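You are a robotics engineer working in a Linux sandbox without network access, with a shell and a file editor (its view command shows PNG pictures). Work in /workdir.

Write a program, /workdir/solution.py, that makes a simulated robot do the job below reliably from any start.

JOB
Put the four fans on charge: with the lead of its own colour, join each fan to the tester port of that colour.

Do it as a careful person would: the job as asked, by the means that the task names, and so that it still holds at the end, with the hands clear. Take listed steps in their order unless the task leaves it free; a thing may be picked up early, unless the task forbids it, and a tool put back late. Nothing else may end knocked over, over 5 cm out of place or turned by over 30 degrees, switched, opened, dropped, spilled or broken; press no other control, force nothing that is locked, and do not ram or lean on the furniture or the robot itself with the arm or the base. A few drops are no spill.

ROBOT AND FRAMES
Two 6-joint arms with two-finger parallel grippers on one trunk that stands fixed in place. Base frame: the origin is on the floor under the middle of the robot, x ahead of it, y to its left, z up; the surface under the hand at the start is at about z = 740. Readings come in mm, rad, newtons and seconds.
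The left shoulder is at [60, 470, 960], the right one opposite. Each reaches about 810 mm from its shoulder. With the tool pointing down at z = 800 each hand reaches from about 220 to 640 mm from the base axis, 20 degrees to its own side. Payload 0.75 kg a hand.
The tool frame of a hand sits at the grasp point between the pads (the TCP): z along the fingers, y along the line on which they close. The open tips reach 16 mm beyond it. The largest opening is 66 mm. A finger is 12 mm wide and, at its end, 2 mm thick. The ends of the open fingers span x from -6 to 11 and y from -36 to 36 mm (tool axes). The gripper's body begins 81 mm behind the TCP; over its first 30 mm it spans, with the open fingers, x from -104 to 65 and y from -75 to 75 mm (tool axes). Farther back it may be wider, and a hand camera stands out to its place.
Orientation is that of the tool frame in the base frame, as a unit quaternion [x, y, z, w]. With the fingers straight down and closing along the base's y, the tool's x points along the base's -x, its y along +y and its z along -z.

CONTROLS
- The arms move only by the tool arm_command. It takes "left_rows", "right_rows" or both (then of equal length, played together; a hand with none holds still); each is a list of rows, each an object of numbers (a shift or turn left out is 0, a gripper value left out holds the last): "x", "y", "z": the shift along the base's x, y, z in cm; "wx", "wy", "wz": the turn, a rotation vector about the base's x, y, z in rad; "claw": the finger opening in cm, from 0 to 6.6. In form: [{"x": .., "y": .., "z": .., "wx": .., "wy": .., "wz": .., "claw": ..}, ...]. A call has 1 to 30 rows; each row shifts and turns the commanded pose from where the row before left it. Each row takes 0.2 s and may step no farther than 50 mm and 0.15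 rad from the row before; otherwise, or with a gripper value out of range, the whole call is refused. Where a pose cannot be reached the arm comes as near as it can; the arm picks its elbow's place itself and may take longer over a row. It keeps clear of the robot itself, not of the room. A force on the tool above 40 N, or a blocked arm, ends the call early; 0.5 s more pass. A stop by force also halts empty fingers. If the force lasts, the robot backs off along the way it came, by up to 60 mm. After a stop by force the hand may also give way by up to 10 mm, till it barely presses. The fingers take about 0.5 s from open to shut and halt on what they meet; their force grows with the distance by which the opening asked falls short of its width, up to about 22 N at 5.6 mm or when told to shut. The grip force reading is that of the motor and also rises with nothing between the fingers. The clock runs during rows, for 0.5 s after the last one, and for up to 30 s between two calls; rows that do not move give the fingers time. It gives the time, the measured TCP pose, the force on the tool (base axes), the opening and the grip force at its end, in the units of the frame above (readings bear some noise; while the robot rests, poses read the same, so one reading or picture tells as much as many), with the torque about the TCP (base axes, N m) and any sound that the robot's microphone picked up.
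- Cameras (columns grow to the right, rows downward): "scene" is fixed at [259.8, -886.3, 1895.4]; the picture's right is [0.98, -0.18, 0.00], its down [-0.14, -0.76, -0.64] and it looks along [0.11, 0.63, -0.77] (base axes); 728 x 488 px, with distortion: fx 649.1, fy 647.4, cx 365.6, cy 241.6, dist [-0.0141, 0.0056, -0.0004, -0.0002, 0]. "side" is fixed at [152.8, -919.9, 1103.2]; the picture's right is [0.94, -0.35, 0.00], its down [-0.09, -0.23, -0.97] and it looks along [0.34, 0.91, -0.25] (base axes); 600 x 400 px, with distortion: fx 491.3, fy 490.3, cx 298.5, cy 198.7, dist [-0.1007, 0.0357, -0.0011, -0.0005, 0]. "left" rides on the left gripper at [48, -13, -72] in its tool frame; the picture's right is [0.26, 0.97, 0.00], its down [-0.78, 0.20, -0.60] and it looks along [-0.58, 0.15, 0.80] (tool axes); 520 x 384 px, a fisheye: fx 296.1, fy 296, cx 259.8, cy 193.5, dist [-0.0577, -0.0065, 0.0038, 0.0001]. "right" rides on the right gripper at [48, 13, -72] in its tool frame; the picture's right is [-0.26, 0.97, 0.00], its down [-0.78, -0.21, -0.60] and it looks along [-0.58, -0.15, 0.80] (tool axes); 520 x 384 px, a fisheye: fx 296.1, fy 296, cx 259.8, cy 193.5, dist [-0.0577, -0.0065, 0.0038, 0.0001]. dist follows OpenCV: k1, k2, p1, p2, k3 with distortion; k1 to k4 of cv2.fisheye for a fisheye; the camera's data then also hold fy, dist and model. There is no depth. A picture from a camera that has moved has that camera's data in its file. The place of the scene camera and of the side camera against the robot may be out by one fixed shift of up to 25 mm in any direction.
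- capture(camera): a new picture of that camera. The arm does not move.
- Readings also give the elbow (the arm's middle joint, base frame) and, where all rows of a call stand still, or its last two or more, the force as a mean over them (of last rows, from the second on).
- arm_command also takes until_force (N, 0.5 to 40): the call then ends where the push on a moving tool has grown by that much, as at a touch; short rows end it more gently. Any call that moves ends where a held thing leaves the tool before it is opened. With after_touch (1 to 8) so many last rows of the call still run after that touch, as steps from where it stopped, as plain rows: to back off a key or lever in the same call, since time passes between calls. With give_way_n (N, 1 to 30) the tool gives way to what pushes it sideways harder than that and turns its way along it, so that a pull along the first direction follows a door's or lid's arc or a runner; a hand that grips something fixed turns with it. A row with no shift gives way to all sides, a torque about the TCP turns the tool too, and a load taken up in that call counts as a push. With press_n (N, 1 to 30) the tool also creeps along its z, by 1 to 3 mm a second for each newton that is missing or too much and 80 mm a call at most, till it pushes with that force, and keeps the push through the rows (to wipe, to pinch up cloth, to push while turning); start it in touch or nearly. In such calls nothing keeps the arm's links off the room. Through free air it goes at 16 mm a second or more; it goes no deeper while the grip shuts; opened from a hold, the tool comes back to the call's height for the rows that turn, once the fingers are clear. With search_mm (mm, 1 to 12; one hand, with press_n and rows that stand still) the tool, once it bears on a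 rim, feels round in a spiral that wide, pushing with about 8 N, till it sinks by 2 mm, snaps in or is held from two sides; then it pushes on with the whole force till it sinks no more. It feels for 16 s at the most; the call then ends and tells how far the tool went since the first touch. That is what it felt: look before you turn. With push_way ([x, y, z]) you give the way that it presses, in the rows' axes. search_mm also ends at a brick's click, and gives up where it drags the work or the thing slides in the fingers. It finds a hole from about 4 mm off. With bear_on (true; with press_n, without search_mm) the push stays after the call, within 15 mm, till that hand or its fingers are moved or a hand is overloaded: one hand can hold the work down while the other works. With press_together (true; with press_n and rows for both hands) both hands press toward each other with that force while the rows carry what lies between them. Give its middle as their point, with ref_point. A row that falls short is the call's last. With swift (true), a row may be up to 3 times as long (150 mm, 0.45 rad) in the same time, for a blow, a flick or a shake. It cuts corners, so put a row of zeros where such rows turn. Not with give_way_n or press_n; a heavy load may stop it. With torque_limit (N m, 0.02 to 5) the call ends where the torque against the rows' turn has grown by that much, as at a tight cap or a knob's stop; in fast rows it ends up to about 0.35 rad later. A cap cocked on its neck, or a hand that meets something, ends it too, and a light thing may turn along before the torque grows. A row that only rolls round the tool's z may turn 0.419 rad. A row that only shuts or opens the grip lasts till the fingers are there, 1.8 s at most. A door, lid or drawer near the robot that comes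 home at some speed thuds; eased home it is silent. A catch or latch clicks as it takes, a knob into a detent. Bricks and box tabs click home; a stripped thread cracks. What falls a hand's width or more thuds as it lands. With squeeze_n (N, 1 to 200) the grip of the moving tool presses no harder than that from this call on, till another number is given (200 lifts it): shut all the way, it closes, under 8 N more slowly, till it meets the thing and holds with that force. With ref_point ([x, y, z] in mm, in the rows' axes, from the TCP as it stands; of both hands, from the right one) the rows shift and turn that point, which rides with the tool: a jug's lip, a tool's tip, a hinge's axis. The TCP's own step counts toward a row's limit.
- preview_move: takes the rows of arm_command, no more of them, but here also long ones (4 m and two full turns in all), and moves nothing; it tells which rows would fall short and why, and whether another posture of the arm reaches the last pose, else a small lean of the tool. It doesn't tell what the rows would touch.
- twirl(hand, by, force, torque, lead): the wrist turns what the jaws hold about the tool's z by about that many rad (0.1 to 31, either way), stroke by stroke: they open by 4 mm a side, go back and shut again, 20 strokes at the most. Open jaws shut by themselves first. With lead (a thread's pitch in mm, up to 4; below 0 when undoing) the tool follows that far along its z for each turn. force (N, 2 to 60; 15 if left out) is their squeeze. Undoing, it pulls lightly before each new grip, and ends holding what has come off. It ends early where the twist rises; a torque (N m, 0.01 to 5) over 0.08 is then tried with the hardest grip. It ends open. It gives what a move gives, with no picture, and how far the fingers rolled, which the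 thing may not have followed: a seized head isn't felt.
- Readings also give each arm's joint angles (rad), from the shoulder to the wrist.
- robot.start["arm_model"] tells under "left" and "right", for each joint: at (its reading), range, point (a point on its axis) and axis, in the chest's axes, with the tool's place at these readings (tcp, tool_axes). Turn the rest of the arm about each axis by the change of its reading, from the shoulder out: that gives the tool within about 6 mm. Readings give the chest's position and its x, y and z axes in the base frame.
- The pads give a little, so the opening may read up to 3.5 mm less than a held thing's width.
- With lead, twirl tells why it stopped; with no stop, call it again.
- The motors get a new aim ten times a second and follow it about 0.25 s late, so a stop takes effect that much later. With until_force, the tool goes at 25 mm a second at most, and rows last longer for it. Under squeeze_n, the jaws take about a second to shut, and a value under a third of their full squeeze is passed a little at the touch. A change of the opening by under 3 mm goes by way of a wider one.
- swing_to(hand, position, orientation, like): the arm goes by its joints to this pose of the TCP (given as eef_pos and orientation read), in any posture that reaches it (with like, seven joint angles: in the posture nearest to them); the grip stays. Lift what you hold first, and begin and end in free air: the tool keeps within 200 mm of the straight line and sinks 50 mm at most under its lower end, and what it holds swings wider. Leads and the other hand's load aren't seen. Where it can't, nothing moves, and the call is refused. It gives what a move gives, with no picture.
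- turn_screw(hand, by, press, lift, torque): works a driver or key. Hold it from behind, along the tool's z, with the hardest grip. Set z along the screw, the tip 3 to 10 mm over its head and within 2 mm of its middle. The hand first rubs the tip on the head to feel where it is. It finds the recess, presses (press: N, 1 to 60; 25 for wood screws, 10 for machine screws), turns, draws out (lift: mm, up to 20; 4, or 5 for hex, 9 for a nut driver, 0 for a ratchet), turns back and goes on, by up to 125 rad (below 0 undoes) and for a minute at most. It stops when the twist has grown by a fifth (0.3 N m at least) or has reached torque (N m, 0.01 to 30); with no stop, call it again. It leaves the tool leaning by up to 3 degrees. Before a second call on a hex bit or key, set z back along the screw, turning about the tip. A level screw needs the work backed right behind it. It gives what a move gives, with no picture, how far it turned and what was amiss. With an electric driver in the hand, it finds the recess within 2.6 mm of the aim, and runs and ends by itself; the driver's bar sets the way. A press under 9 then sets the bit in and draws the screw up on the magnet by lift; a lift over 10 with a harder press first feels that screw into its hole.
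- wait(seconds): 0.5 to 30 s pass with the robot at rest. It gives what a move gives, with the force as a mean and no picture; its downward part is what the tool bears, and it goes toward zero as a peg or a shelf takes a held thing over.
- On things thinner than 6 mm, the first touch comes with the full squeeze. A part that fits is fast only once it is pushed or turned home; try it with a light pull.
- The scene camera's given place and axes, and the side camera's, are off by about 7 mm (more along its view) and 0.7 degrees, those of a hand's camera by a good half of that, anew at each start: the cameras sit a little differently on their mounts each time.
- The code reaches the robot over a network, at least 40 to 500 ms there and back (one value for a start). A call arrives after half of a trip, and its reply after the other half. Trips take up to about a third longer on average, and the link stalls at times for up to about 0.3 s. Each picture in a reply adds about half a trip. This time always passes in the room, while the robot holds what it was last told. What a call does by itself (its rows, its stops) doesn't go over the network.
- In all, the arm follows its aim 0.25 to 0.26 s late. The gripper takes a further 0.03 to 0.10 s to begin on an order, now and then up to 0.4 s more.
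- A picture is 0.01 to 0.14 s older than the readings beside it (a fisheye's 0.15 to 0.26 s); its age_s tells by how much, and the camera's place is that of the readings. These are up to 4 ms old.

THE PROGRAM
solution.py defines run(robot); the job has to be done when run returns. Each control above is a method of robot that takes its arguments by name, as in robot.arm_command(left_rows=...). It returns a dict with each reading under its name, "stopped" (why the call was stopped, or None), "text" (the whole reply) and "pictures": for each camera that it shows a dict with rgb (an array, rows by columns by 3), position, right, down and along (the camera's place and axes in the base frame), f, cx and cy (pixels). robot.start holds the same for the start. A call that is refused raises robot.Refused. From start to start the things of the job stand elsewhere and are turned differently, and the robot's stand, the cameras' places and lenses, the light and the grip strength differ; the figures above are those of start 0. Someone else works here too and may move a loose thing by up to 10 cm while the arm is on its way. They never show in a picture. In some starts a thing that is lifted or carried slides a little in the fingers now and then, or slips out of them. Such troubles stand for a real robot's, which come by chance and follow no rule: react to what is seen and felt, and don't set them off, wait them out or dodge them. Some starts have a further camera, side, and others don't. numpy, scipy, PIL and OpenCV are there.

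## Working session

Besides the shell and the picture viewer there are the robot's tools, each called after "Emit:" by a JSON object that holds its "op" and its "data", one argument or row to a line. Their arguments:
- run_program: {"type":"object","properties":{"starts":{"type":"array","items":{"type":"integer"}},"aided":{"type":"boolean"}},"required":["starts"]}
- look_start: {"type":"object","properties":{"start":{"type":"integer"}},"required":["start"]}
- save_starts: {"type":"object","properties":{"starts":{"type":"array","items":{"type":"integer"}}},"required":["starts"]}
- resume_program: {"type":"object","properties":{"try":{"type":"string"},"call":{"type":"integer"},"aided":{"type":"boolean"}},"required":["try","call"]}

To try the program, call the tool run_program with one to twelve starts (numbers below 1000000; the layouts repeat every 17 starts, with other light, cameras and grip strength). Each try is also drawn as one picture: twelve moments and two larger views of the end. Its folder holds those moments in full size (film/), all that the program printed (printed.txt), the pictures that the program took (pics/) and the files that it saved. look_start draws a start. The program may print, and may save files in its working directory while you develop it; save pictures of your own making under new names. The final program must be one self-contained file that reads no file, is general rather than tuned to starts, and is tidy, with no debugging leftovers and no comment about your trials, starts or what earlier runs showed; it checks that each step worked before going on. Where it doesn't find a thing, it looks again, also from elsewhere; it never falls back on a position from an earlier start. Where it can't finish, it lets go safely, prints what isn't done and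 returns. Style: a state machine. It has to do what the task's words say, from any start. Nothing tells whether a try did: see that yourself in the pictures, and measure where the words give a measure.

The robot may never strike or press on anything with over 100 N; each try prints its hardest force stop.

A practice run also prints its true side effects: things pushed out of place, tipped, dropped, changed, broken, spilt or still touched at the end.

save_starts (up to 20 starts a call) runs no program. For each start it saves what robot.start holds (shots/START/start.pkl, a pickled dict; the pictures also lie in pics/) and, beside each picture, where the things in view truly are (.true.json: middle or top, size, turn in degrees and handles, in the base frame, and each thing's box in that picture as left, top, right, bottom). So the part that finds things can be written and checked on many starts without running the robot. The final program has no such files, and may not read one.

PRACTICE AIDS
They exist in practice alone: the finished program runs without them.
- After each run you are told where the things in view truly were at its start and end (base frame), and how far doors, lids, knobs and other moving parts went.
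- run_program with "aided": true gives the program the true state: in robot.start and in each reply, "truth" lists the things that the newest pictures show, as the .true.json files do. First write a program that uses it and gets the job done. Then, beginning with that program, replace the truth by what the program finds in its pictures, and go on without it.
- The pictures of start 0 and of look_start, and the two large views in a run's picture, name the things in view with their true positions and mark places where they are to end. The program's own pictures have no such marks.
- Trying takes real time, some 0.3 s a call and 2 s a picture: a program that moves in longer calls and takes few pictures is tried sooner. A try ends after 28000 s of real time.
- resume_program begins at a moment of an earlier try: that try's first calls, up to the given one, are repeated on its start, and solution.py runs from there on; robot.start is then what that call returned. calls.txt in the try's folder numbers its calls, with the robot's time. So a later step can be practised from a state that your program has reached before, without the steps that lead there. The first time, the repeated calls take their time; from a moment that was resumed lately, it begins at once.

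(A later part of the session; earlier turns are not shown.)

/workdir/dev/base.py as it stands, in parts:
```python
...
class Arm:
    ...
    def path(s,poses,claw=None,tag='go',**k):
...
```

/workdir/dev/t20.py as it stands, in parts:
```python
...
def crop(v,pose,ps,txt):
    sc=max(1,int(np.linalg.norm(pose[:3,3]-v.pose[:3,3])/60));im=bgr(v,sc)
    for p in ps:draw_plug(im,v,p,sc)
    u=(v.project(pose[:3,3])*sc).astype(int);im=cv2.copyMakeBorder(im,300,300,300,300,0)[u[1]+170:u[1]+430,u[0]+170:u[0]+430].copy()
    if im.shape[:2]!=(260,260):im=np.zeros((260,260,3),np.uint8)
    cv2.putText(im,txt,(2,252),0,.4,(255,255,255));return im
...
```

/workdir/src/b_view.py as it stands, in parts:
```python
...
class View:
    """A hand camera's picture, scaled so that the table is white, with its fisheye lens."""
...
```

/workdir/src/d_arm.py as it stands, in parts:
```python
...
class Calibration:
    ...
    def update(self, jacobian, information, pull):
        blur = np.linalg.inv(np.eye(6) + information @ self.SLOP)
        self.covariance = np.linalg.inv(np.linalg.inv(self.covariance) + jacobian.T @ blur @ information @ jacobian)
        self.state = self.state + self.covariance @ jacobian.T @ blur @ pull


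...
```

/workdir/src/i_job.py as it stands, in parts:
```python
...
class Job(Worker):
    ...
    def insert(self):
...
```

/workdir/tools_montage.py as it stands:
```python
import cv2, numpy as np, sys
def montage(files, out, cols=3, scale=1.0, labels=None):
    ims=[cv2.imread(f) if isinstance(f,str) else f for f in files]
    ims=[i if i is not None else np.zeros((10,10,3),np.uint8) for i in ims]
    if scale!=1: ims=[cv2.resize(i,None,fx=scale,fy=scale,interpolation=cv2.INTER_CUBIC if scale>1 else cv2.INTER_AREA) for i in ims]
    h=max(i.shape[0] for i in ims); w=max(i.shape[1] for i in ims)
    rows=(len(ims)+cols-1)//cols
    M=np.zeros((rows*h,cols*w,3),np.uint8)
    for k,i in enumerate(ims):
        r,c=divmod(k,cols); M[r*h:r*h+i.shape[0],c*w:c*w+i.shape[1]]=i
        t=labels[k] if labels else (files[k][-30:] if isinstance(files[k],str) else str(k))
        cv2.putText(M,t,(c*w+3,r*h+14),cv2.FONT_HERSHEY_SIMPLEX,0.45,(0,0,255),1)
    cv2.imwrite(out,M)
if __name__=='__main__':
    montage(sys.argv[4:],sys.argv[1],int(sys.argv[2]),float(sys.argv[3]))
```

```bash
cd /workdir && cut -c1-190 runs/026_start0/out.txt | grep -v "^    creep\|^    push" | head -150
```

```text
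== prepare call 0 t=0 None sb 0.0 
== survey call 28 t=42 None sb 0.0 
  look_at [-180. -400.]
  look 30 eye [-229. -377.  249.] bn 139,-435,154 s0.47
  look_at [-220. -275.]
  look 32 eye [-271. -282.  246.] yw -92,-151,37 s1.00 | yn -61,-188,37 s0.81
  look_at [ 125. -380.]
  go right True goal [  95. -368.  144.] miss [-0. -2. 14.] q [0.18 1.05 0.46 0.05 1.97 0.04]
  look 34 eye [  80. -353.  233.] bw 165,-394,-27 s1.00 | bn 143,-436,-28 s1.00
  look_at [ 225. -190.]
  look 36 eye [  68. -360.  232.] bw 167,-394,-27 s1.00 | yn -60,-193,38 s0.43
  look_at [270.   5.]
  look_at [270. 125.]
  look_at [255. 245.]
  go left True goal [177. 315. 109.] miss [ 3. -2. 14.] q [ 0.2   0.86  0.93  0.21  1.17 -0.78]
  look 39 eye [128. 370. 167.] 
  look_at [ 85. 380.]
  look 41 eye [ 34. 356. 242.] gw 52,326,33 s0.90 | pw -28,419,3 s0.97 | pn -24,370,3 s0.92
  look_at [-50. 235.]
  look 43 eye [-160.  272.  225.] pn -23,371,3 s1.00 | pw -26,419,4 s0.97
  look_at [-65. 165.]
  look 45 eye [-115.  168.  246.] gw 52,327,33 s1.00 | gn 81,288,33 s0.90 | pn -23,373,3 s0.97 | pw -27,421,3 s0.92
== choose call 45 t=75 None sb 0.0 
== find call 45 t=75 ('green', 'wide') sb 0.0 
== approach call 45 t=75 ('green', 'wide') sb 0.0 gw [ 52.6 327.    5. ] ypr[33.2  0.3  0.7] s1.00 d333
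  look 47 eye [-19. 271.  85.] gw 55,327,33 s1.00 | gn 81,286,33 s1.00 | pn -22,371,3 s0.97 | pw -26,420,4 s0.91
== pick call 47 t=82 ('green', 'wide') sb 0.0 gw [ 55.6 327.1   3.1] ypr[33.3 -0.  -0.2] s1.00 d124 deliver left c0.5
  straddle gw [ 54.6 326.3   4.2] ypr[33.6 -0.   1.7] s0.89 d96 tip [ 57.17 327.16   1.58] rel [ 2.62 -0.66  1.58] F [-4.7  1.1  4.5]
  grasp True w 15.0 [-4.3 -0.   4.7] ypr[-0.   0.9  0.2]
== deliver call 51 t=88 ('green', 'wide') sb 0.0 
== insert call 52 t=92 ('green', 'wide') sb 0.0 
  track 53 True 66 73 [ 0.12  0.2  -0.08]
  held 53 True [-4.5 -0.   4.7] ypr[ 0.1  1.8 -0.1] s0.50 free z -1.1 s0.58 w 15.0
  track 56 True 56 61 [-0.54 -0.07  0.06]
  held 56 True [-4.4 -0.   4.7] ypr[-0.3  1.8  0.1] s0.62 free z -0.1 s0.62 w 15.0
   !call 62 stopped None heard snap 
  push_home True held ('green', 'wide')
== choose call 66 t=110 ('green', 'wide') sb 0.0 
== find call 66 t=110 ('purple', 'wide') sb 0.0 
== approach call 66 t=110 ('purple', 'wide') sb 0.0 pw [-26.  420.4   3.6] ypr[ 4.2  0.1 -0.9] s0.91 d170
  look 68 eye [-111.  407.   88.] pw -24,419,3 s1.00 | pn -22,371,3 s0.91
== pick call 68 t=117 ('purple', 'wide') sb 0.0 pw [-24.2 419.3   3.6] ypr[ 3.6  0.  -0.1] s1.00 d121 deliver left c0.4
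  straddle pw [-23.3 418.7   5. ] ypr[4.3 0.3 0.2] s0.97 d94 tip [-19.05 420.     2.58] rel [4.32 1.01 2.58] F [-8.   0.8 11.7]
  grasp True w 15.3 [-6.1 -0.   4.7] ypr[-0.   1.2  0.8]
== deliver call 72 t=122 ('purple', 'wide') sb 0.0 
== insert call 73 t=128 ('purple', 'wide') sb 0.0 
  track 74 True 76 76 [ 0.55 -0.12  0.36]
  held 74 True [-6.1 -0.2  4.7] ypr[-0.6 -0.4  0.5] s0.75 free z -0.5 s0.75 w 15.3
  track 77 True 78 79 [ 0.52  0.24 -0.07]
  held 77 True [-6.  -0.3  4.7] ypr[-1.2 -0.1 -0.3] s0.67 free z -0.6 s0.62 w 15.3
  push_home False held ('purple', 'wide')
  track 89 True 74 74 [ 0.32 -0.31 -0.37]
  held 89 True [-6.1 -0.2  4.7] ypr[-1.7 -1.   0.4] s0.75 free z -0.3 s0.79 w 15.3
  track 92 True 73 73 [-0.04  0.45 -0.21]
  held 92 True [-6.1 -0.4  4.7] ypr[-2.5 -1.  -0.4] s0.67 free z -0.5 s0.67 w 15.3
  push_home False held ('purple', 'wide')
  track 104 True 72 72 [ 0.39 -0.07 -0.07]
  held 104 True [-6.1 -0.3  4.7] ypr[-2.6 -1.3 -0.2] s0.79 free z -0.2 s0.79 w 15.3
  track 107 True 69 69 [-0.32 -0.35 -0.04]
  held 107 True [-6.1 -0.4  4.7] ypr[-3.2 -1.1 -0.8] s0.58 free z -0.1 s0.62 w 15.3
  push_home False held ('purple', 'wide')
  track 119 True 71 71 [ 0.17 -0.04  0.03]
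  held 119 True [-5.7 -0.1  4.7] ypr[-2.6  0.4  0.2] s0.67 free z 0.2 s0.67 w 15.3
  track 122 True 69 69 [ 0.34 -0.03 -0.08]
  held 122 True [-6.2  0.   6.8] ypr[ -2.  -10.6   0.1] s0.67 free z 2.2 s0.67 w 15.3
  push_home False held ('purple', 'wide')
== relocate call 131 t=215 ('purple', 'wide') sb 1.0 
  handy (array([-28., 451.,   0.]), np.float64(26.0))
== find call 135 t=226 ('purple', 'wide') sb 1.5 
  look_at [-30. 445.]
  look 137 eye [-72. 419. 244.] pn -53,233,-38 s0.99 | pw -33,446,29 s0.97
== approach call 137 t=231 ('purple', 'wide') sb 1.5 pw [-33.2 446.1   4.8] ypr[29.4  0.  -0.1] s0.97 d243
  look 139 eye [-105.  393.   90.] pw -32,447,29 s1.00
== pick call 139 t=237 ('purple', 'wide') sb 1.5 pw [-32.2 447.3   4.1] ypr[29.1  0.1  0. ] s1.00 d125 deliver left c0.4
  straddle pw [-31.1 447.1   4.5] ypr[29.5  0.6  1. ] s0.89 d97 tip [-29.68 446.71   1.28] rel [ 1.04 -1.05  1.28] F [-16.7  -1.7  23.5]
   !call 142 stopped stopped in row 1 (left hand): the force on the tool passed its limit at 42 N (the readings are from after the stop); the commanded pose is now the measured one heard Non
  grasp False w 25.5 None
== find call 144 t=242 ('purple', 'wide') sb 2.5 
  look_at [-35. 450.]
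  look 146 eye [-77. 423. 246.] pn -53,232,-38 s0.95 | pw -32,449,30 s0.91
== approach call 146 t=248 ('purple', 'wide') sb 2.5 pw [-32.6 449.1   3.9] ypr[30.7 -0.   0. ] s0.91 d247
  look 148 eye [-103.  394.   87.] pw -32,450,31 s1.00
== pick call 148 t=253 ('purple', 'wide') sb 2.5 pw [-32.6 450.2   3.9] ypr[31.1 -0.2 -0.1] s1.00 d122 deliver left c0.4
  straddle pw [-31.5 450.3   3.9] ypr[31.4  0.3  0.7] s0.84 d96 tip [-28.15 450.01   1.12] rel [ 2.69 -2.04  1.12] F [-18.3  -2.3  28.3]
   !call 151 stopped stopped in row 1 (left hand): the force on the tool passed its limit at 45 N (the readings are from after the stop); the commanded pose is now the measured one heard Non
  grasp False w 28.5 None
== find call 153 t=258 ('purple', 'wide') sb 3.5 
  look_at [-30. 450.]
  look 155 eye [-72. 421. 241.] pw -34,450,31 s0.97 | pn -53,232,-38 s0.93
== approach call 155 t=263 ('purple', 'wide') sb 3.5 pw [-34.6 450.4   4.2] ypr[31.8 -0.   0.1] s0.97 d241
  look 157 eye [-105.  393.   90.] pw -32,451,31 s1.00
== pick call 157 t=269 ('purple', 'wide') sb 3.5 pw [-33.  451.8   4.3] ypr[31.9 -0.1 -0.2] s1.00 d126 deliver left c0.4
  straddle pw [-32.6 451.8   4. ] ypr[31.8  0.6  1. ] s0.84 d99 tip [-30.42 448.97   1.24] rel [ 0.35 -3.6   1.24] F [-20.9  -2.3  28.6]
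   !call 160 stopped stopped in row 1 (left hand): the force on the tool passed its limit at 44 N (the readings are from after the stop); the commanded pose is now the measured one heard Non
  grasp False w 31.3 None
== find call 162 t=275 ('purple', 'wide') sb 4.5 
  look_at [-35. 450.]
  look 164 eye [-80. 421. 243.] pn -53,232,-38 s0.95 | pw -33,450,31 s0.94
== approach call 164 t=280 ('purple', 'wide') sb 4.5 pw [-33.8 450.6   4.2] ypr[31.8 -0.  -0. ] s0.94 d244
  look 166 eye [-102.  393.   90.] pw -33,451,31 s1.00
== pick call 166 t=286 ('purple', 'wide') sb 4.5 pw [-33.7 451.7   4.1] ypr[31.9  0.4  0. ] s1.00 d124 deliver left c0.4
  straddle pw [-31.9 452.4   4. ] ypr[32.   0.   0.1] s1.00 d98 tip [-31.45 453.27   1.47] rel [0.84 0.46 1.47] F [-14.5  -0.5  21.2]
   !call 169 stopped stopped in row 1 (left hand): the force on the tool passed its limit at 40 N (the readings are from after the stop); the commanded pose is now the measured one heard Non
  grasp False w 27.7 None
== find call 171 t=292 ('purple', 'wide') sb 5.5 
  look_at [-35. 455.]
  look 173 eye [-79. 428. 243.] pn -53,233,-38 s0.94 | pw -36,453,33 s0.94
== approach call 173 t=296 ('purple', 'wide') sb 5.5 pw [-36.5 453.9   4.4] ypr[33.6  0.  -0.1] s0.94 d243
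  look 175 eye [-103.  395.   89.] pw -35,454,33 s1.00
== pick call 175 t=302 ('purple', 'wide') sb 5.5 pw [-35.9 454.8   4.1] ypr[33.5  0.4 -0.1] s1.00 d123 deliver left c0.4
  straddle pw [-33.8 455.6   4.5] ypr[32.2 -2.7 -0.6] s0.89 d99 tip [-33.96 454.19   1.42] rel [-0.9  -1.09  1.42] F [-16.6  -2.4  23.5]
   !call 178 stopped stopped in row 1 (left hand): the force on the tool passed its limit at 40 N (the readings are from after the stop); the commanded pose is now the measured one heard Non
  grasp False w 26.1 None
== find call 180 t=308 ('purple', 'wide') sb 6.5 
  look_at [-40. 455.]
  look 182 eye [-84. 430. 241.] pn -53,233,-38 s0.94 | pw -35,453,33 s0.91
== approach call 182 t=313 ('purple', 'wide') sb 6.5 pw [-35.9 453.7   4.4] ypr[33.8  0.   0.1] s0.91 d243
  look 184 eye [-103.  395.   90.] pw -34,454,33 s1.00
== pick call 184 t=318 ('purple', 'wide') sb 6.5 pw [-34.4 454.2   3.9] ypr[33.3  0.5 -0. ] s1.00 d124 deliver left c0.4
  straddle pw [-33.5 455.4   4.1] ypr[33.8  0.4  0.4] s0.95 d99 tip [-32.85 453.59   1.39] rel [-0.5  -1.88  1.39] F [-21.4  -1.5  29.9]
   !call 187 stopped stopped in row 1 (left hand): the force on the tool passed its limit at 51 N (the readings are from after the stop); the commanded pose is now the measured one heard Non
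  grasp False w 31.4 None
== find call 189 t=324 ('purple', 'wide') sb 7.5 
  look_at [-35. 455.]
  look 191 eye [-77. 424. 243.] pw -35,454,34 s0.97 | pn -53,233,-38 s0.94
== approach call 191 t=329 ('purple', 'wide') sb 7.5 pw [-35.6 454.8   4.7] ypr[34.6 -0.  -0.1] s0.97 d244
  look 193 eye [-102.  394.   90.] pw -34,455,33 s0.92
== pick call 193 t=335 ('purple', 'wide') sb 7.5 pw [-34.8 455.1   4.1] ypr[34.   0.6  0.1] s0.92 d124 deliver left c0.4
  straddle pw [-33.4 456.3   4.4] ypr[33.1 -2.6 -0.6] s0.81 d99 tip [-32.15 453.84   1.6 ] rel [-0.28 -2.78  1.6 ] F [-16.   -1.1  22.2]
   !call 196 stopped stopped in row 1 (left hand): the force on the tool passed its limit at 40 N (the readings are from after the stop); the commanded pose is now the measured one heard Non
  grasp False w 29.0 None
== find call 198 t=340 ('purple', 'wide') sb 8.5 
  look_at [-35. 460.]
  look 200 eye [-78. 430. 242.] pw -35,456,34 s1.00 | pn -53,233,-38 s0.84
== approach call 200 t=345 ('purple', 'wide') sb 8.5 pw [-35.5 456.1   4. ] ypr[34.8  0.1  0.1] s1.00 d243
  look 202 eye [-102.  395.   91.] pw -34,456,35 s0.94
== pick call 202 t=351 ('purple', 'wide') sb 8.5 pw [-34.  456.8   4.2] ypr[35.7  0.2 -0. ] s0.94 d126 deliver left c0.4
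  straddle pw [-34.1 456.4   4.6] ypr[36.4  1.  -0.5] s0.92 d97 tip [-32.14 455.3    1.14] rel [ 0.94 -2.08  1.14] F [-20.   -2.2  26.9]
   !call 205 stopped stopped in row 1 (left hand): the force on the tool passed its limit at 48 N (the readings are from after the stop); the commanded pose is now the measured one heard Non
  grasp False w 31.9 None
== find call 207 t=357 ('purple', 'wide') sb 9.5 
  look_at [-35. 455.]
  look 209 eye [-77. 429. 240.] pn -53,233,-39 s0.93 | pw -35,456,34 s0.82
== approach call 209 t=362 ('purple', 'wide') sb 9.5 pw [-35.2 456.4   3.8] ypr[34.8  0.   0. ] s0.82 d241
  look 211 eye [-104.  395.   89.] pw -34,457,35 s1.00
== pick call 211 t=367 ('purple', 'wide') sb 9.5 pw [-34.5 457.2   3.6] ypr[35.3  0.  -0.1] s1.00 d126 deliver left c0.4
  straddle pw [-33.6 457.9   4.3] ypr[35.6  0.6 -0.1] s0.86 d99 tip [-33.15 456.76   1.37] rel [-0.31 -1.16  1.37] F [-15.9  -1.2  21.4]
   !call 214 stopped stopped in row 1 (left hand): the force on the tool passed its limit at 40 N (the readings are from after the stop); the commanded pose is now the measured one heard Non
  grasp False w 26.8 None
== choose call 216 t=373 ('purple', 'wide') sb 10.5 
```

```bash
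cd /workdir && sed -n '/== insert call 52/,/== relocate/p' runs/026_start0/out.txt | grep "creep\|push\|!call" | cut -c1-120 | head -70; echo; grep -v "^    creep\|^    push\|look\|== find\|== approach\|== choose\|track" runs/026_start0/out.txt | sed -n '/call 216/,$p' | cut -c1-170 | head -5;  sed -n '/== choose call 216/,$p' runs/026_start0/out.txt | grep -v "^    creep\|^    push\|look\|== find\|== approach\|== choose\|track\|== deliver\|== insert" | cut -c1-170
```

```text
    creep [-5.7 -0.2 -0.1] F [-3.   3.7  1.8] w 15.0
    creep [-1.3 -0.8  0.2] F [-2.2  2.3  1.4] w 15.0
    creep [ 0.3 -1.3 -0.2] F [-9.7  7.6  5.4] w 15.0
    push [ 2.8 -0.6 -0.2] F [-10.6   6.9   5.2] w 15.0
    push [ 4.2 -0.2  0. ] F [-14.9   6.    4.8] w 15.0
   !call 62 stopped None heard snap 
    push [ 8.4 -0.1  0.1] F [-12.7   2.5   2.9] w 15.0
  push_home True held ('green', 'wide')
    creep [-5.4  0.8  0.1] F [-1.9  5.6  0.7] w 15.3
    creep [-1.8 -0.9  0.5] F [-2.3  5.   0.5] w 15.3
    creep [ 0.8 -2.  -0. ] F [-4.9  6.1  4.1] w 15.3
    push [ 2.6 -0.9  0.1] F [-6.5  3.4  1.6] w 15.3
    push [ 4.9 -0.4  0.2] F [-10.3   2.    4.1] w 15.3
    push [ 5.6 -0.6  0.1] F [-14.4   3.8   2. ] w 15.3
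    push [ 7.9  0.1 -0. ] F [-17.7   3.4   2.5] w 15.3
    push [ 7.9  0.  -0. ] F [-21.2   2.    4.8] w 15.3
    push [ 8.1  0.1 -0.2] F [-28.8   7.1   4. ] w 15.3
  push_home False held ('purple', 'wide')
    creep [-6.   0.2 -0.6] F [-4.   3.7  1.2] w 15.3
    creep [-1.2 -0.7 -0. ] F [-3.7  3.6  0.7] w 15.3
    creep [ 0.8 -1.3  0.1] F [-6.6  6.8  2. ] w 15.3
    push [ 1.9 -0.8  0.1] F [-5.5  4.   2. ] w 15.3
    push [ 4.4 -0.3  0.3] F [-13.7   7.7   4.7] w 15.3
    push [ 5.  -0.5  0.3] F [-13.    3.5   3. ] w 15.3
    push [7.  0.1 0.3] F [-15.5  -0.3   1. ] w 15.3
    push [7.2 0.1 0.2] F [-22.4   5.3   3.2] w 15.3
    push [7.4 0.1 0.2] F [-30.3   7.8   3.6] w 15.3
  push_home False held ('purple', 'wide')
    creep [-6.3  2.3 -1.4] F [-3.2  4.3  1. ] w 15.3
    creep [-2.3  0.   0.9] F [-3.4  5.2  0.9] w 15.3
    creep [ 0.4 -0.4 -0.3] F [-4.9  5.   1.6] w 15.3
    push [ 2.3 -1.3 -0.4] F [-9.3  5.9  2.6] w 15.3
    push [ 3.8 -1.1 -0.5] F [-11.8   5.2   2.8] w 15.3
    push [ 4.8 -1.3 -0.5] F [-15.3   5.2   1.9] w 15.3
    push [ 6.8 -0.8 -0.6] F [-16.4   0.7   4.2] w 15.3
    push [ 6.9 -0.7 -0.6] F [-23.    5.4   4.1] w 15.3
    push [ 6.9 -0.7 -0.7] F [-28.1   6.3   4. ] w 15.3
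  push_home False held ('purple', 'wide')
    creep [-5.5  0.7  0.4] F [-3.4  3.6  0.8] w 15.3
    creep [-1.2  0.8  0.2] F [-3.5  4.7  1.7] w 15.3
    creep [-0.4 -1.  -1.3] F [-7.6  4.6  2. ] w 15.3
    push [-0.2 -2.5 -1.7] F [-9.9  4.2  3. ] w 15.3
    push [-0.  -2.9 -2. ] F [-11.8   1.7   1.8] w 15.3
    push [ 0.2 -3.3 -2.5] F [-19.    5.1   3.9] w 15.3
    push [ 0.2 -3.2 -2.7] F [-22.7   7.1   3.2] w 15.3
  push_home False held ('purple', 'wide')

  go right True goal [ -95. -153.   37.] miss [11.  3.  7.] q [ 0.87  0.4   2.16 -1.22  0.19  1.51]
== pick call 219 t=382 ('yellow', 'wide') sb 0.0 yw [ -90.7 -149.5    2.1] ypr[38.3 -0.1  0.1] s1.00 d134 deliver right c0.8
   !call 220 stopped stopped in row 6 (right hand): the force on the tool passed its limit at 40 N (the readings are from after the stop); the commanded pose is now the m
  straddle None tip [-101.69 -147.96    1.08] rel None F [1.3 2.7 3.4]
== pick call 226 t=396 ('yellow', 'wide') sb 1.0 yw [ -91.8 -148.2    3. ] ypr[37.   0.1  0.4] s0.92 d128 deliver right c0.5
  straddle yw [ -92.6 -150.     6. ] ypr[35.6  2.6 -2.5] s0.82 d102 tip [ -94.67 -146.77    0.68] rel [0.23 3.83 0.68] F [-8.8 -8.2 14.9]
   !call 229 stopped stopped in row 1 (right hand): the force on the tool passed its limit at 40 N (the readings are from after the stop); the commanded pose is now the m
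  grasp False w 22.8 None
== pick call 235 t=412 ('yellow', 'wide') sb 2.0 yw [ -91.2 -147.7    2.9] ypr[37.2  0.1  0.3] s0.92 d132 deliver right c0.5
  straddle yw [ -88.8 -148.     3.2] ypr[37.1 -0.3 -0.5] s0.78 d101 tip [ -87.88 -145.58    0.9 ] rel [2.19 1.38 0.9 ] F [-6.4 -6.1 10.8]
  grasp True w 14.9 [-4.   0.   4.7] ypr[ 0.  -0.  -0.1]
  held 244 True [-4.9 -0.1  4.7] ypr[-0.9 -0.5 -0.2] s0.71 free z 0.2 s0.71 w 14.9
  held 247 True [-4.8 -0.2  4.7] ypr[-0.7 -0.5  0.5] s0.75 free z -0.6 s0.75 w 14.9
   !call 254 stopped None heard snap 
  push_home True held ('yellow', 'wide')
== pick call 260 t=449 ('blue', 'wide') sb 0.0 bw [ 168.1 -394.7    2.5] ypr[-27.1   0.1   0.1] s0.92 d131 deliver right c0.6
  straddle bw [ 166.8 -393.1    4.6] ypr[-28.7   1.2  -1.2] s0.81 d100 tip [ 169.48 -393.86    0.88] rel [2.7  0.57 0.88] F [-10.6  -0.9   8. ]
  grasp True w 14.9 [-4.8  0.   4.6] ypr[ 0.   0.4 -0.6]
  held 266 True [-4.4  0.3  4.6] ypr[ 0.4  1.8 -0.6] s0.58 free z -0.9 s0.62 w 14.9
  held 269 True [-4.3  0.4  4.6] ypr[1.7 1.4 0.8] s0.58 free z -0.8 s0.71 w 14.9
   !call 275 stopped None heard snap 
  push_home True held ('blue', 'wide')
== pick call 283 t=493 ('blue', 'narrow') sb 0.0 bn [  24.9 -326.8    3.4] ypr[-46.6   0.8  -0.3] s0.94 d131 deliver right c0.5
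  straddle bn [  26.7 -327.1    3.5] ypr[-46.7  -0.4  -1.1] s0.94 d102 tip [  24.54 -329.87    0.61] rel [ 0.54 -3.53  0.61] F [-6.4 -3.6  7.1]
  grasp True w 11.9 [-0.3 -0.   4.3] ypr[0.  0.4 0.3]
  held 289 True [-2.3 -0.1  4.3] ypr[-0.4  1.4  0.3] s0.53 free z -0.3 s0.57 w 11.9
  held 292 True [ 2.1 -0.9  1. ] ypr[-0.  -6.   0.2] s0.57 free z -3.2 s0.57 w 11.9
  fan [-0.38  0.02  0.13] 12 13
   !call 300 stopped None heard snap 
  push_home True held ('blue', 'narrow')
== pick call 308 t=533 ('yellow', 'narrow') sb 0.0 yn [ -58.2 -187.5    2.6] ypr[19.  -0.2  0.3] s1.00 d130 deliver right c0.5
  straddle yn [ -56.7 -187.     3.8] ypr[18.8  0.1 -0.7] s0.79 d103 tip [ -57.8  -186.65    0.74] rel [-0.89  0.67  0.74] F [-11.6  -8.9  14.9]
   !call 311 stopped stopped in row 1 (right hand): the force on the tool passed its limit at 40 N (the readings are from after the stop); the commanded pose is now the m
  grasp True w 12.7 [-0.4 -0.   4.3] ypr[0.  0.1 0.2]
  held 314 True [ 2.2 -0.6  2.4] ypr[ 0.1 -4.7  0.1] s0.57 free z -1.9 s0.57 w 12.7
  held 317 True [-2.8 -0.   5.9] ypr[-0.1  0.6 -0.4] s0.44 free z 3.9 s0.44 w 12.7
  fan [-0.18 -0.02 -0.  ] 12 12
  push_home False held ('yellow', 'narrow')
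  held 331 False [-8.8  0.1 -0.2] ypr[  0.9 -17.1   0.5] s0.80 free z -1.6 s0.80 w 12.6
== relocate call 331 t=570 ('yellow', 'narrow') sb 1.0 
  handy (array([ -53., -249.,    0.]), np.float64(19.0))
== pick call 339 t=589 ('yellow', 'narrow') sb 1.5 yn [ -50.5 -250.3    3.1] ypr[-7.5  0.1 -0.1] s1.00 d127 deliver right c0.5
  straddle yn [ -49.1 -249.7    3.2] ypr[-7.5 -0.4 -0.9] s0.94 d104 tip [ -50.86 -249.79    0.62] rel [-1.72 -0.29  0.62] F [-7.5 -3.9  9.5]
  grasp True w 11.9 [ 1.3 -0.   4.3] ypr[0.  0.1 0.2]
  held 345 True [-0.  -0.3  4.3] ypr[0.1 0.6 0. ] s0.53 free z -1.0 s0.57 w 11.9
  held 348 False [ 1.5 -0.7  9.1] ypr[  0.1 -19.1  -0.2] s0.47 free z 4.9 s0.47 w 11.9
  held 351 True [ 3.  -0.6  1.7] ypr[-0.2 -5.9  0.1] s0.53 free z -7.5 s0.53 w 11.9
  held 354 True [ 3.1 -0.7  1.7] ypr[ 0.1 -5.3 -0.3] s0.44 free z 0.4 s0.48 w 11.9
  fan [-0.54  0.21  0.08] 10 11
   !call 361 stopped None heard snap 
  push_home True held ('yellow', 'narrow')
== pick call 370 t=640 ('purple', 'narrow') sb 0.0 pn [-51.1 230.4   4.4] ypr[-38.4  -0.1  -0.1] s1.00 d123 deliver left c0.8
  straddle pn [-50.6 230.4   3.9] ypr[-38.   -0.4   0.1] s0.91 d98 tip [-51.29 229.39   1.31] rel [ 0.06 -1.25  1.31] F [-15.6  11.1  24.8]
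   !call 373 stopped stopped in row 1 (left hand): the force on the tool passed its limit at 40 N (the readings are from after the stop); the commanded pose is now the me
  grasp True w 12.0 [-1.3  0.   4.2] ypr[-0.  -0.7 -0.3]
  held 376 True [-2.8  0.7  4.2] ypr[ 0.2 -0.5 -0.7] s0.61 free z -0.2 s0.61 w 12.0
  held 379 True [0.6 0.8 2.5] ypr[-0.2 -9.6 -0.9] s0.57 free z -1.7 s0.57 w 12.0
  fan [-0.29 -0.04  0.14] 7 8
   !call 386 stopped None heard snap 
  push_home True held ('purple', 'narrow')
== pick call 392 t=676 ('green', 'narrow') sb 0.0 gn [ 10.5 240.4   6.7] ypr[57.9  0.1  0.4] s1.00 d138 relocate left c1.9
  straddle gn [ 10.6 240.7   5.3] ypr[58.1  0.3  0.6] s0.96 d100 tip [  6.98 238.03   4.91] rel [-4.18  1.62  4.91] F [-4.5  1.4  3.9]
  grasp True w 14.5 [1.3 0.  2.4] ypr[  0.  -60.1   0. ]
== relocate call 396 t=681 ('green', 'narrow') sb 0.0 
  handy (array([-31., 296.,   5.]), np.float64(72.0))
   !call 397 stopped stopped in row 2 (left hand): the held thing left the tool; the commanded pose is now the measured one heard None 
  go left False goal [-30. 300.  42.] miss [-37.  54.  -6.] q [0.28 0.64 1.61 0.57 0.99 1.21]
== pick call 405 t=702 ('green', 'narrow') sb 0.5 gn [-18.4 230.1   5.7] ypr[75.3  0.1  0.2] s1.00 d137 relocate left c2.3
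  straddle gn [-18.3 230.1   5.6] ypr[75.5 -0.1  0.2] s0.96 d100 tip [-18.47 226.15   4.78] rel [-3.89 -0.79  4.78] F [-2.4  1.2  5.3]
  grasp True w 12.0 [2.  0.  3.4] ypr[  0.  -60.7   0.4]
== relocate call 409 t=708 ('green', 'narrow') sb 0.5 
  handy (array([ 19., 346.,   5.]), np.float64(75.0))
== pick call 417 t=726 ('green', 'narrow') sb 1.0 gn [  8.7 334.7   2.9] ypr[49.9  0.   0. ] s1.00 d121 deliver left c0.5
  straddle gn [  9.2 334.9   2.7] ypr[50.  -0.6 -0.2] s0.82 d99 tip [ 12.1  333.39   2.05] rel [ 0.68 -3.22  2.05] F [-0.4  0.9  2.6]
  grasp True w 12.0 [-0.8 -0.   4.2] ypr[-0.  -0.3  0.7]
  held 423 True [-2.4 -0.   4.2] ypr[-0.4 -1.5 -0. ] s0.53 free z -0.7 s0.57 w 12.0
  held 426 True [-2.7 -0.1  4.2] ypr[-0.4 -2.1 -0.6] s0.53 free z -0.2 s0.53 w 12.0
  fan [-0.53 -0.06  0.25] 12 13
   !call 432 stopped None heard snap 
  push_home True held ('green', 'narrow')
== inspect call 436 t=758 ('green', 'narrow') sb 1.0 
== finish call 445 t=770 ('green', 'narrow') sb 1.0 
Not done: the wide plug of the purple lead is not in its socket.
END seated 7 calls 446 t 773.4 {('purple', 'wide'): 10.5, ('yellow', 'wide'): 2.0, ('yellow', 'narrow'): 1.5, ('green', 'narrow'): 1.0}
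```

```bash
cd /workdir && ls runs/026_start0/dbg | tr '\n' ' ' | cut -c1-1500; python tools_montage.py v/m.png 2 0.85 runs/026_start0/dbg/0074_* runs/026_start0/dbg/0077_* runs/026_start0/dbg/0056_* $(ls runs/026_start0/dbg/*inspect* | tail -2 | head -1)
```

```text
0004_prepare.jpg 0006_prepare.jpg 0008_prepare.jpg 0010_prepare.jpg 0012_prepare.jpg 0014_prepare.jpg 0017_prepare.jpg 0019_prepare.jpg 0021_prepare.jpg 0023_prepare.jpg 0025_prepare.jpg 0027_prepare.jpg 0030_survey.jpg 0032_survey.jpg 0034_survey.jpg 0036_survey.jpg 0039_survey.jpg 0041_survey.jpg 0043_survey.jpg 0045_survey.jpg 0047_approach.jpg 0049_pick.jpg 0053_insert.jpg 0056_insert.jpg 0068_approach.jpg 0070_pick.jpg 0074_insert.jpg 0077_insert.jpg 0089_insert.jpg 0092_insert.jpg 0104_insert.jpg 0107_insert.jpg 0119_insert.jpg 0122_insert.jpg 0137_find.jpg 0139_approach.jpg 0141_pick.jpg 0146_find.jpg 0148_approach.jpg 0150_pick.jpg 0155_find.jpg 0157_approach.jpg 0159_pick.jpg 0164_find.jpg 0166_approach.jpg 0168_pick.jpg 0173_find.jpg 0175_approach.jpg 0177_pick.jpg 0182_find.jpg 0184_approach.jpg 0186_pick.jpg 0191_find.jpg 0193_approach.jpg 0195_pick.jpg 0200_find.jpg 0202_approach.jpg 0204_pick.jpg 0209_find.jpg 0211_approach.jpg 0213_pick.jpg 0219_approach.jpg 0224_find.jpg 0226_approach.jpg 0228_pick.jpg 0233_find.jpg 0235_approach.jpg 0237_pick.jpg 0240_pick.jpg 0244_insert.jpg 0247_insert.jpg 0260_approach.jpg 0262_pick.jpg 0266_insert.jpg 0269_insert.jpg 0281_find.jpg 0283_approach.jpg 0285_pick.jpg 0289_insert.jpg 0292_insert.jpg 0306_find.jpg 0308_approach.jpg 0310_pick.jpg 0314_insert.jpg 0317_insert.jpg 0331_insert.jpg 0337_find.jpg 0339_approach.jpg 0341_pick.jpg 0345_insert.jpg 0348_insert.jpg 0351_insert.jpg 0354_insert.jpg 0368_find.jpg 0370_approach.
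```

View /workdir/v/m.png

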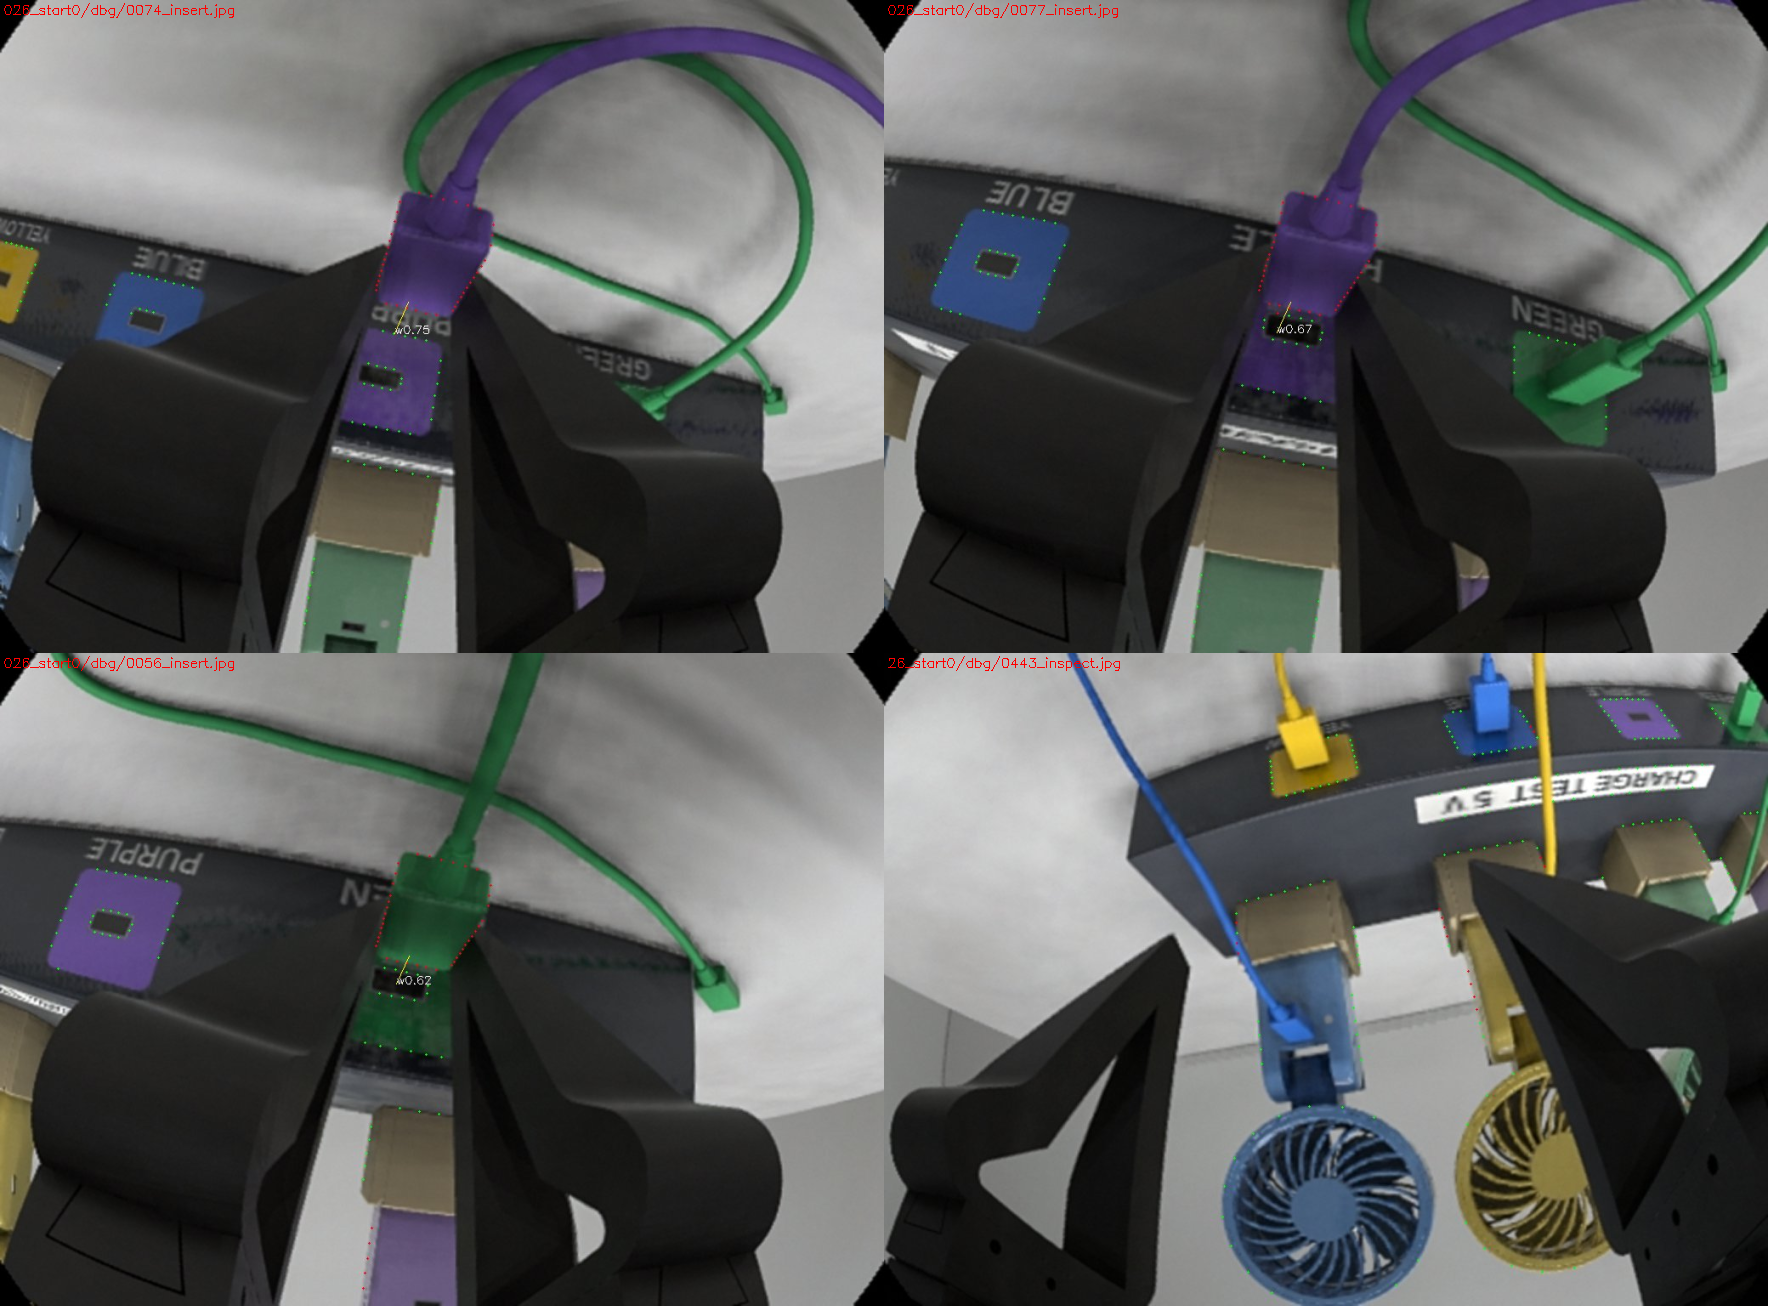

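```bash
cd /workdir && cat > dev/crop.py <<'E'
import sys,glob,cv2;sys.path.insert(0,'/workdir')
from tools_montage import montage
# crop.py run cols scale x0 y0 x1 y1 calls...
d=glob.glob('/workdir/runs/%s*'%sys.argv[1])[0];cols=int(sys.argv[2]);sc=float(sys.argv[3]);x0,y0,x1,y1=map(int,sys.argv[4:8])
fs=[glob.glob('%s/dbg/%04d_*'%(d,int(n)))[0] for n in sys.argv[8:]]
montage([cv2.imread(f)[y0:y1,x0:x1] for f in fs],'/workdir/v/m.png',cols,sc,labels=[f.split('/')[-1][:-4] for f in fs])
E
python dev/crop.py 026_start0 6 1 370 150 670 480 289 292 314 317 331 345 348 351 376 379 423 426
```

```text
(no output)
```

View /workdir/v/m.png

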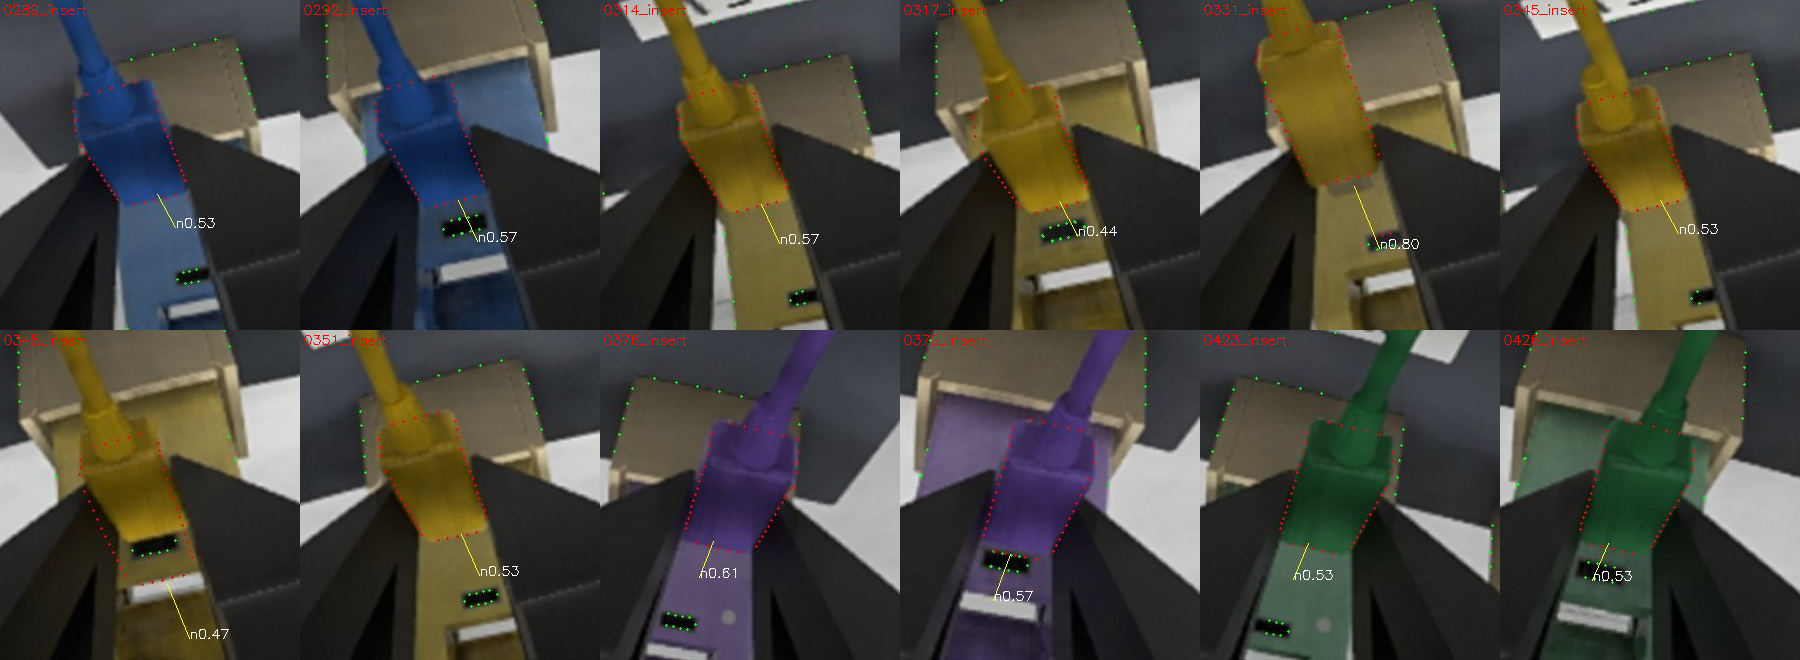

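```bash
cd /workdir && cat > dev/views.py <<'E'
from harness import *
def load(f):
    d=pickle.load(open(f,'rb'));v=View(d['pic'],d['white']);u=d.pop('usable');v.__dict__.update(d);v.usable=np.unpackbits(u).reshape(v.image.shape[:2]);v.name=f.split('runs/')[1].replace('/views/',':')[:-4];return v
def view(run,n): return load(glob.glob('/workdir/runs/%s*/views/%04d_*'%(run,n))[0])
def held_views(pat):
    for f in sorted(glob.glob('/workdir/runs/%s/views/*.pkl'%pat)):
        if 'insert' in f or 'deliver' in f:
            v=load(f)
            if v.held0:yield v
E
cat > dev/t22.py <<'E'
from views import *
ims=[]
V=[v for v in held_views('026*')];print(len(V))
for v in V[::max(1,len(V)//24)][:24]:
    h,s,val=np.moveaxis(v.hsv,-1,0);g=(np.abs(h-HUES[v.held0.colour])<18)
    im=cv2.applyColorMap(np.clip(s*g*255,0,255).astype(np.uint8),cv2.COLORMAP_TURBO);im[v.usable==0]//=2
    ims.append(cv2.resize(im[90:230,200:320],None,fx=1.8,fy=1.8,interpolation=cv2.INTER_NEAREST))
montage(ims,'v/m.png',8,1,labels=[v.held0.colour[0]+v.held0.kind[0]+v.name[-14:-7] for v in V[::max(1,len(V)//24)][:24]])
E
python dev/t22.py
```

```text
55
```

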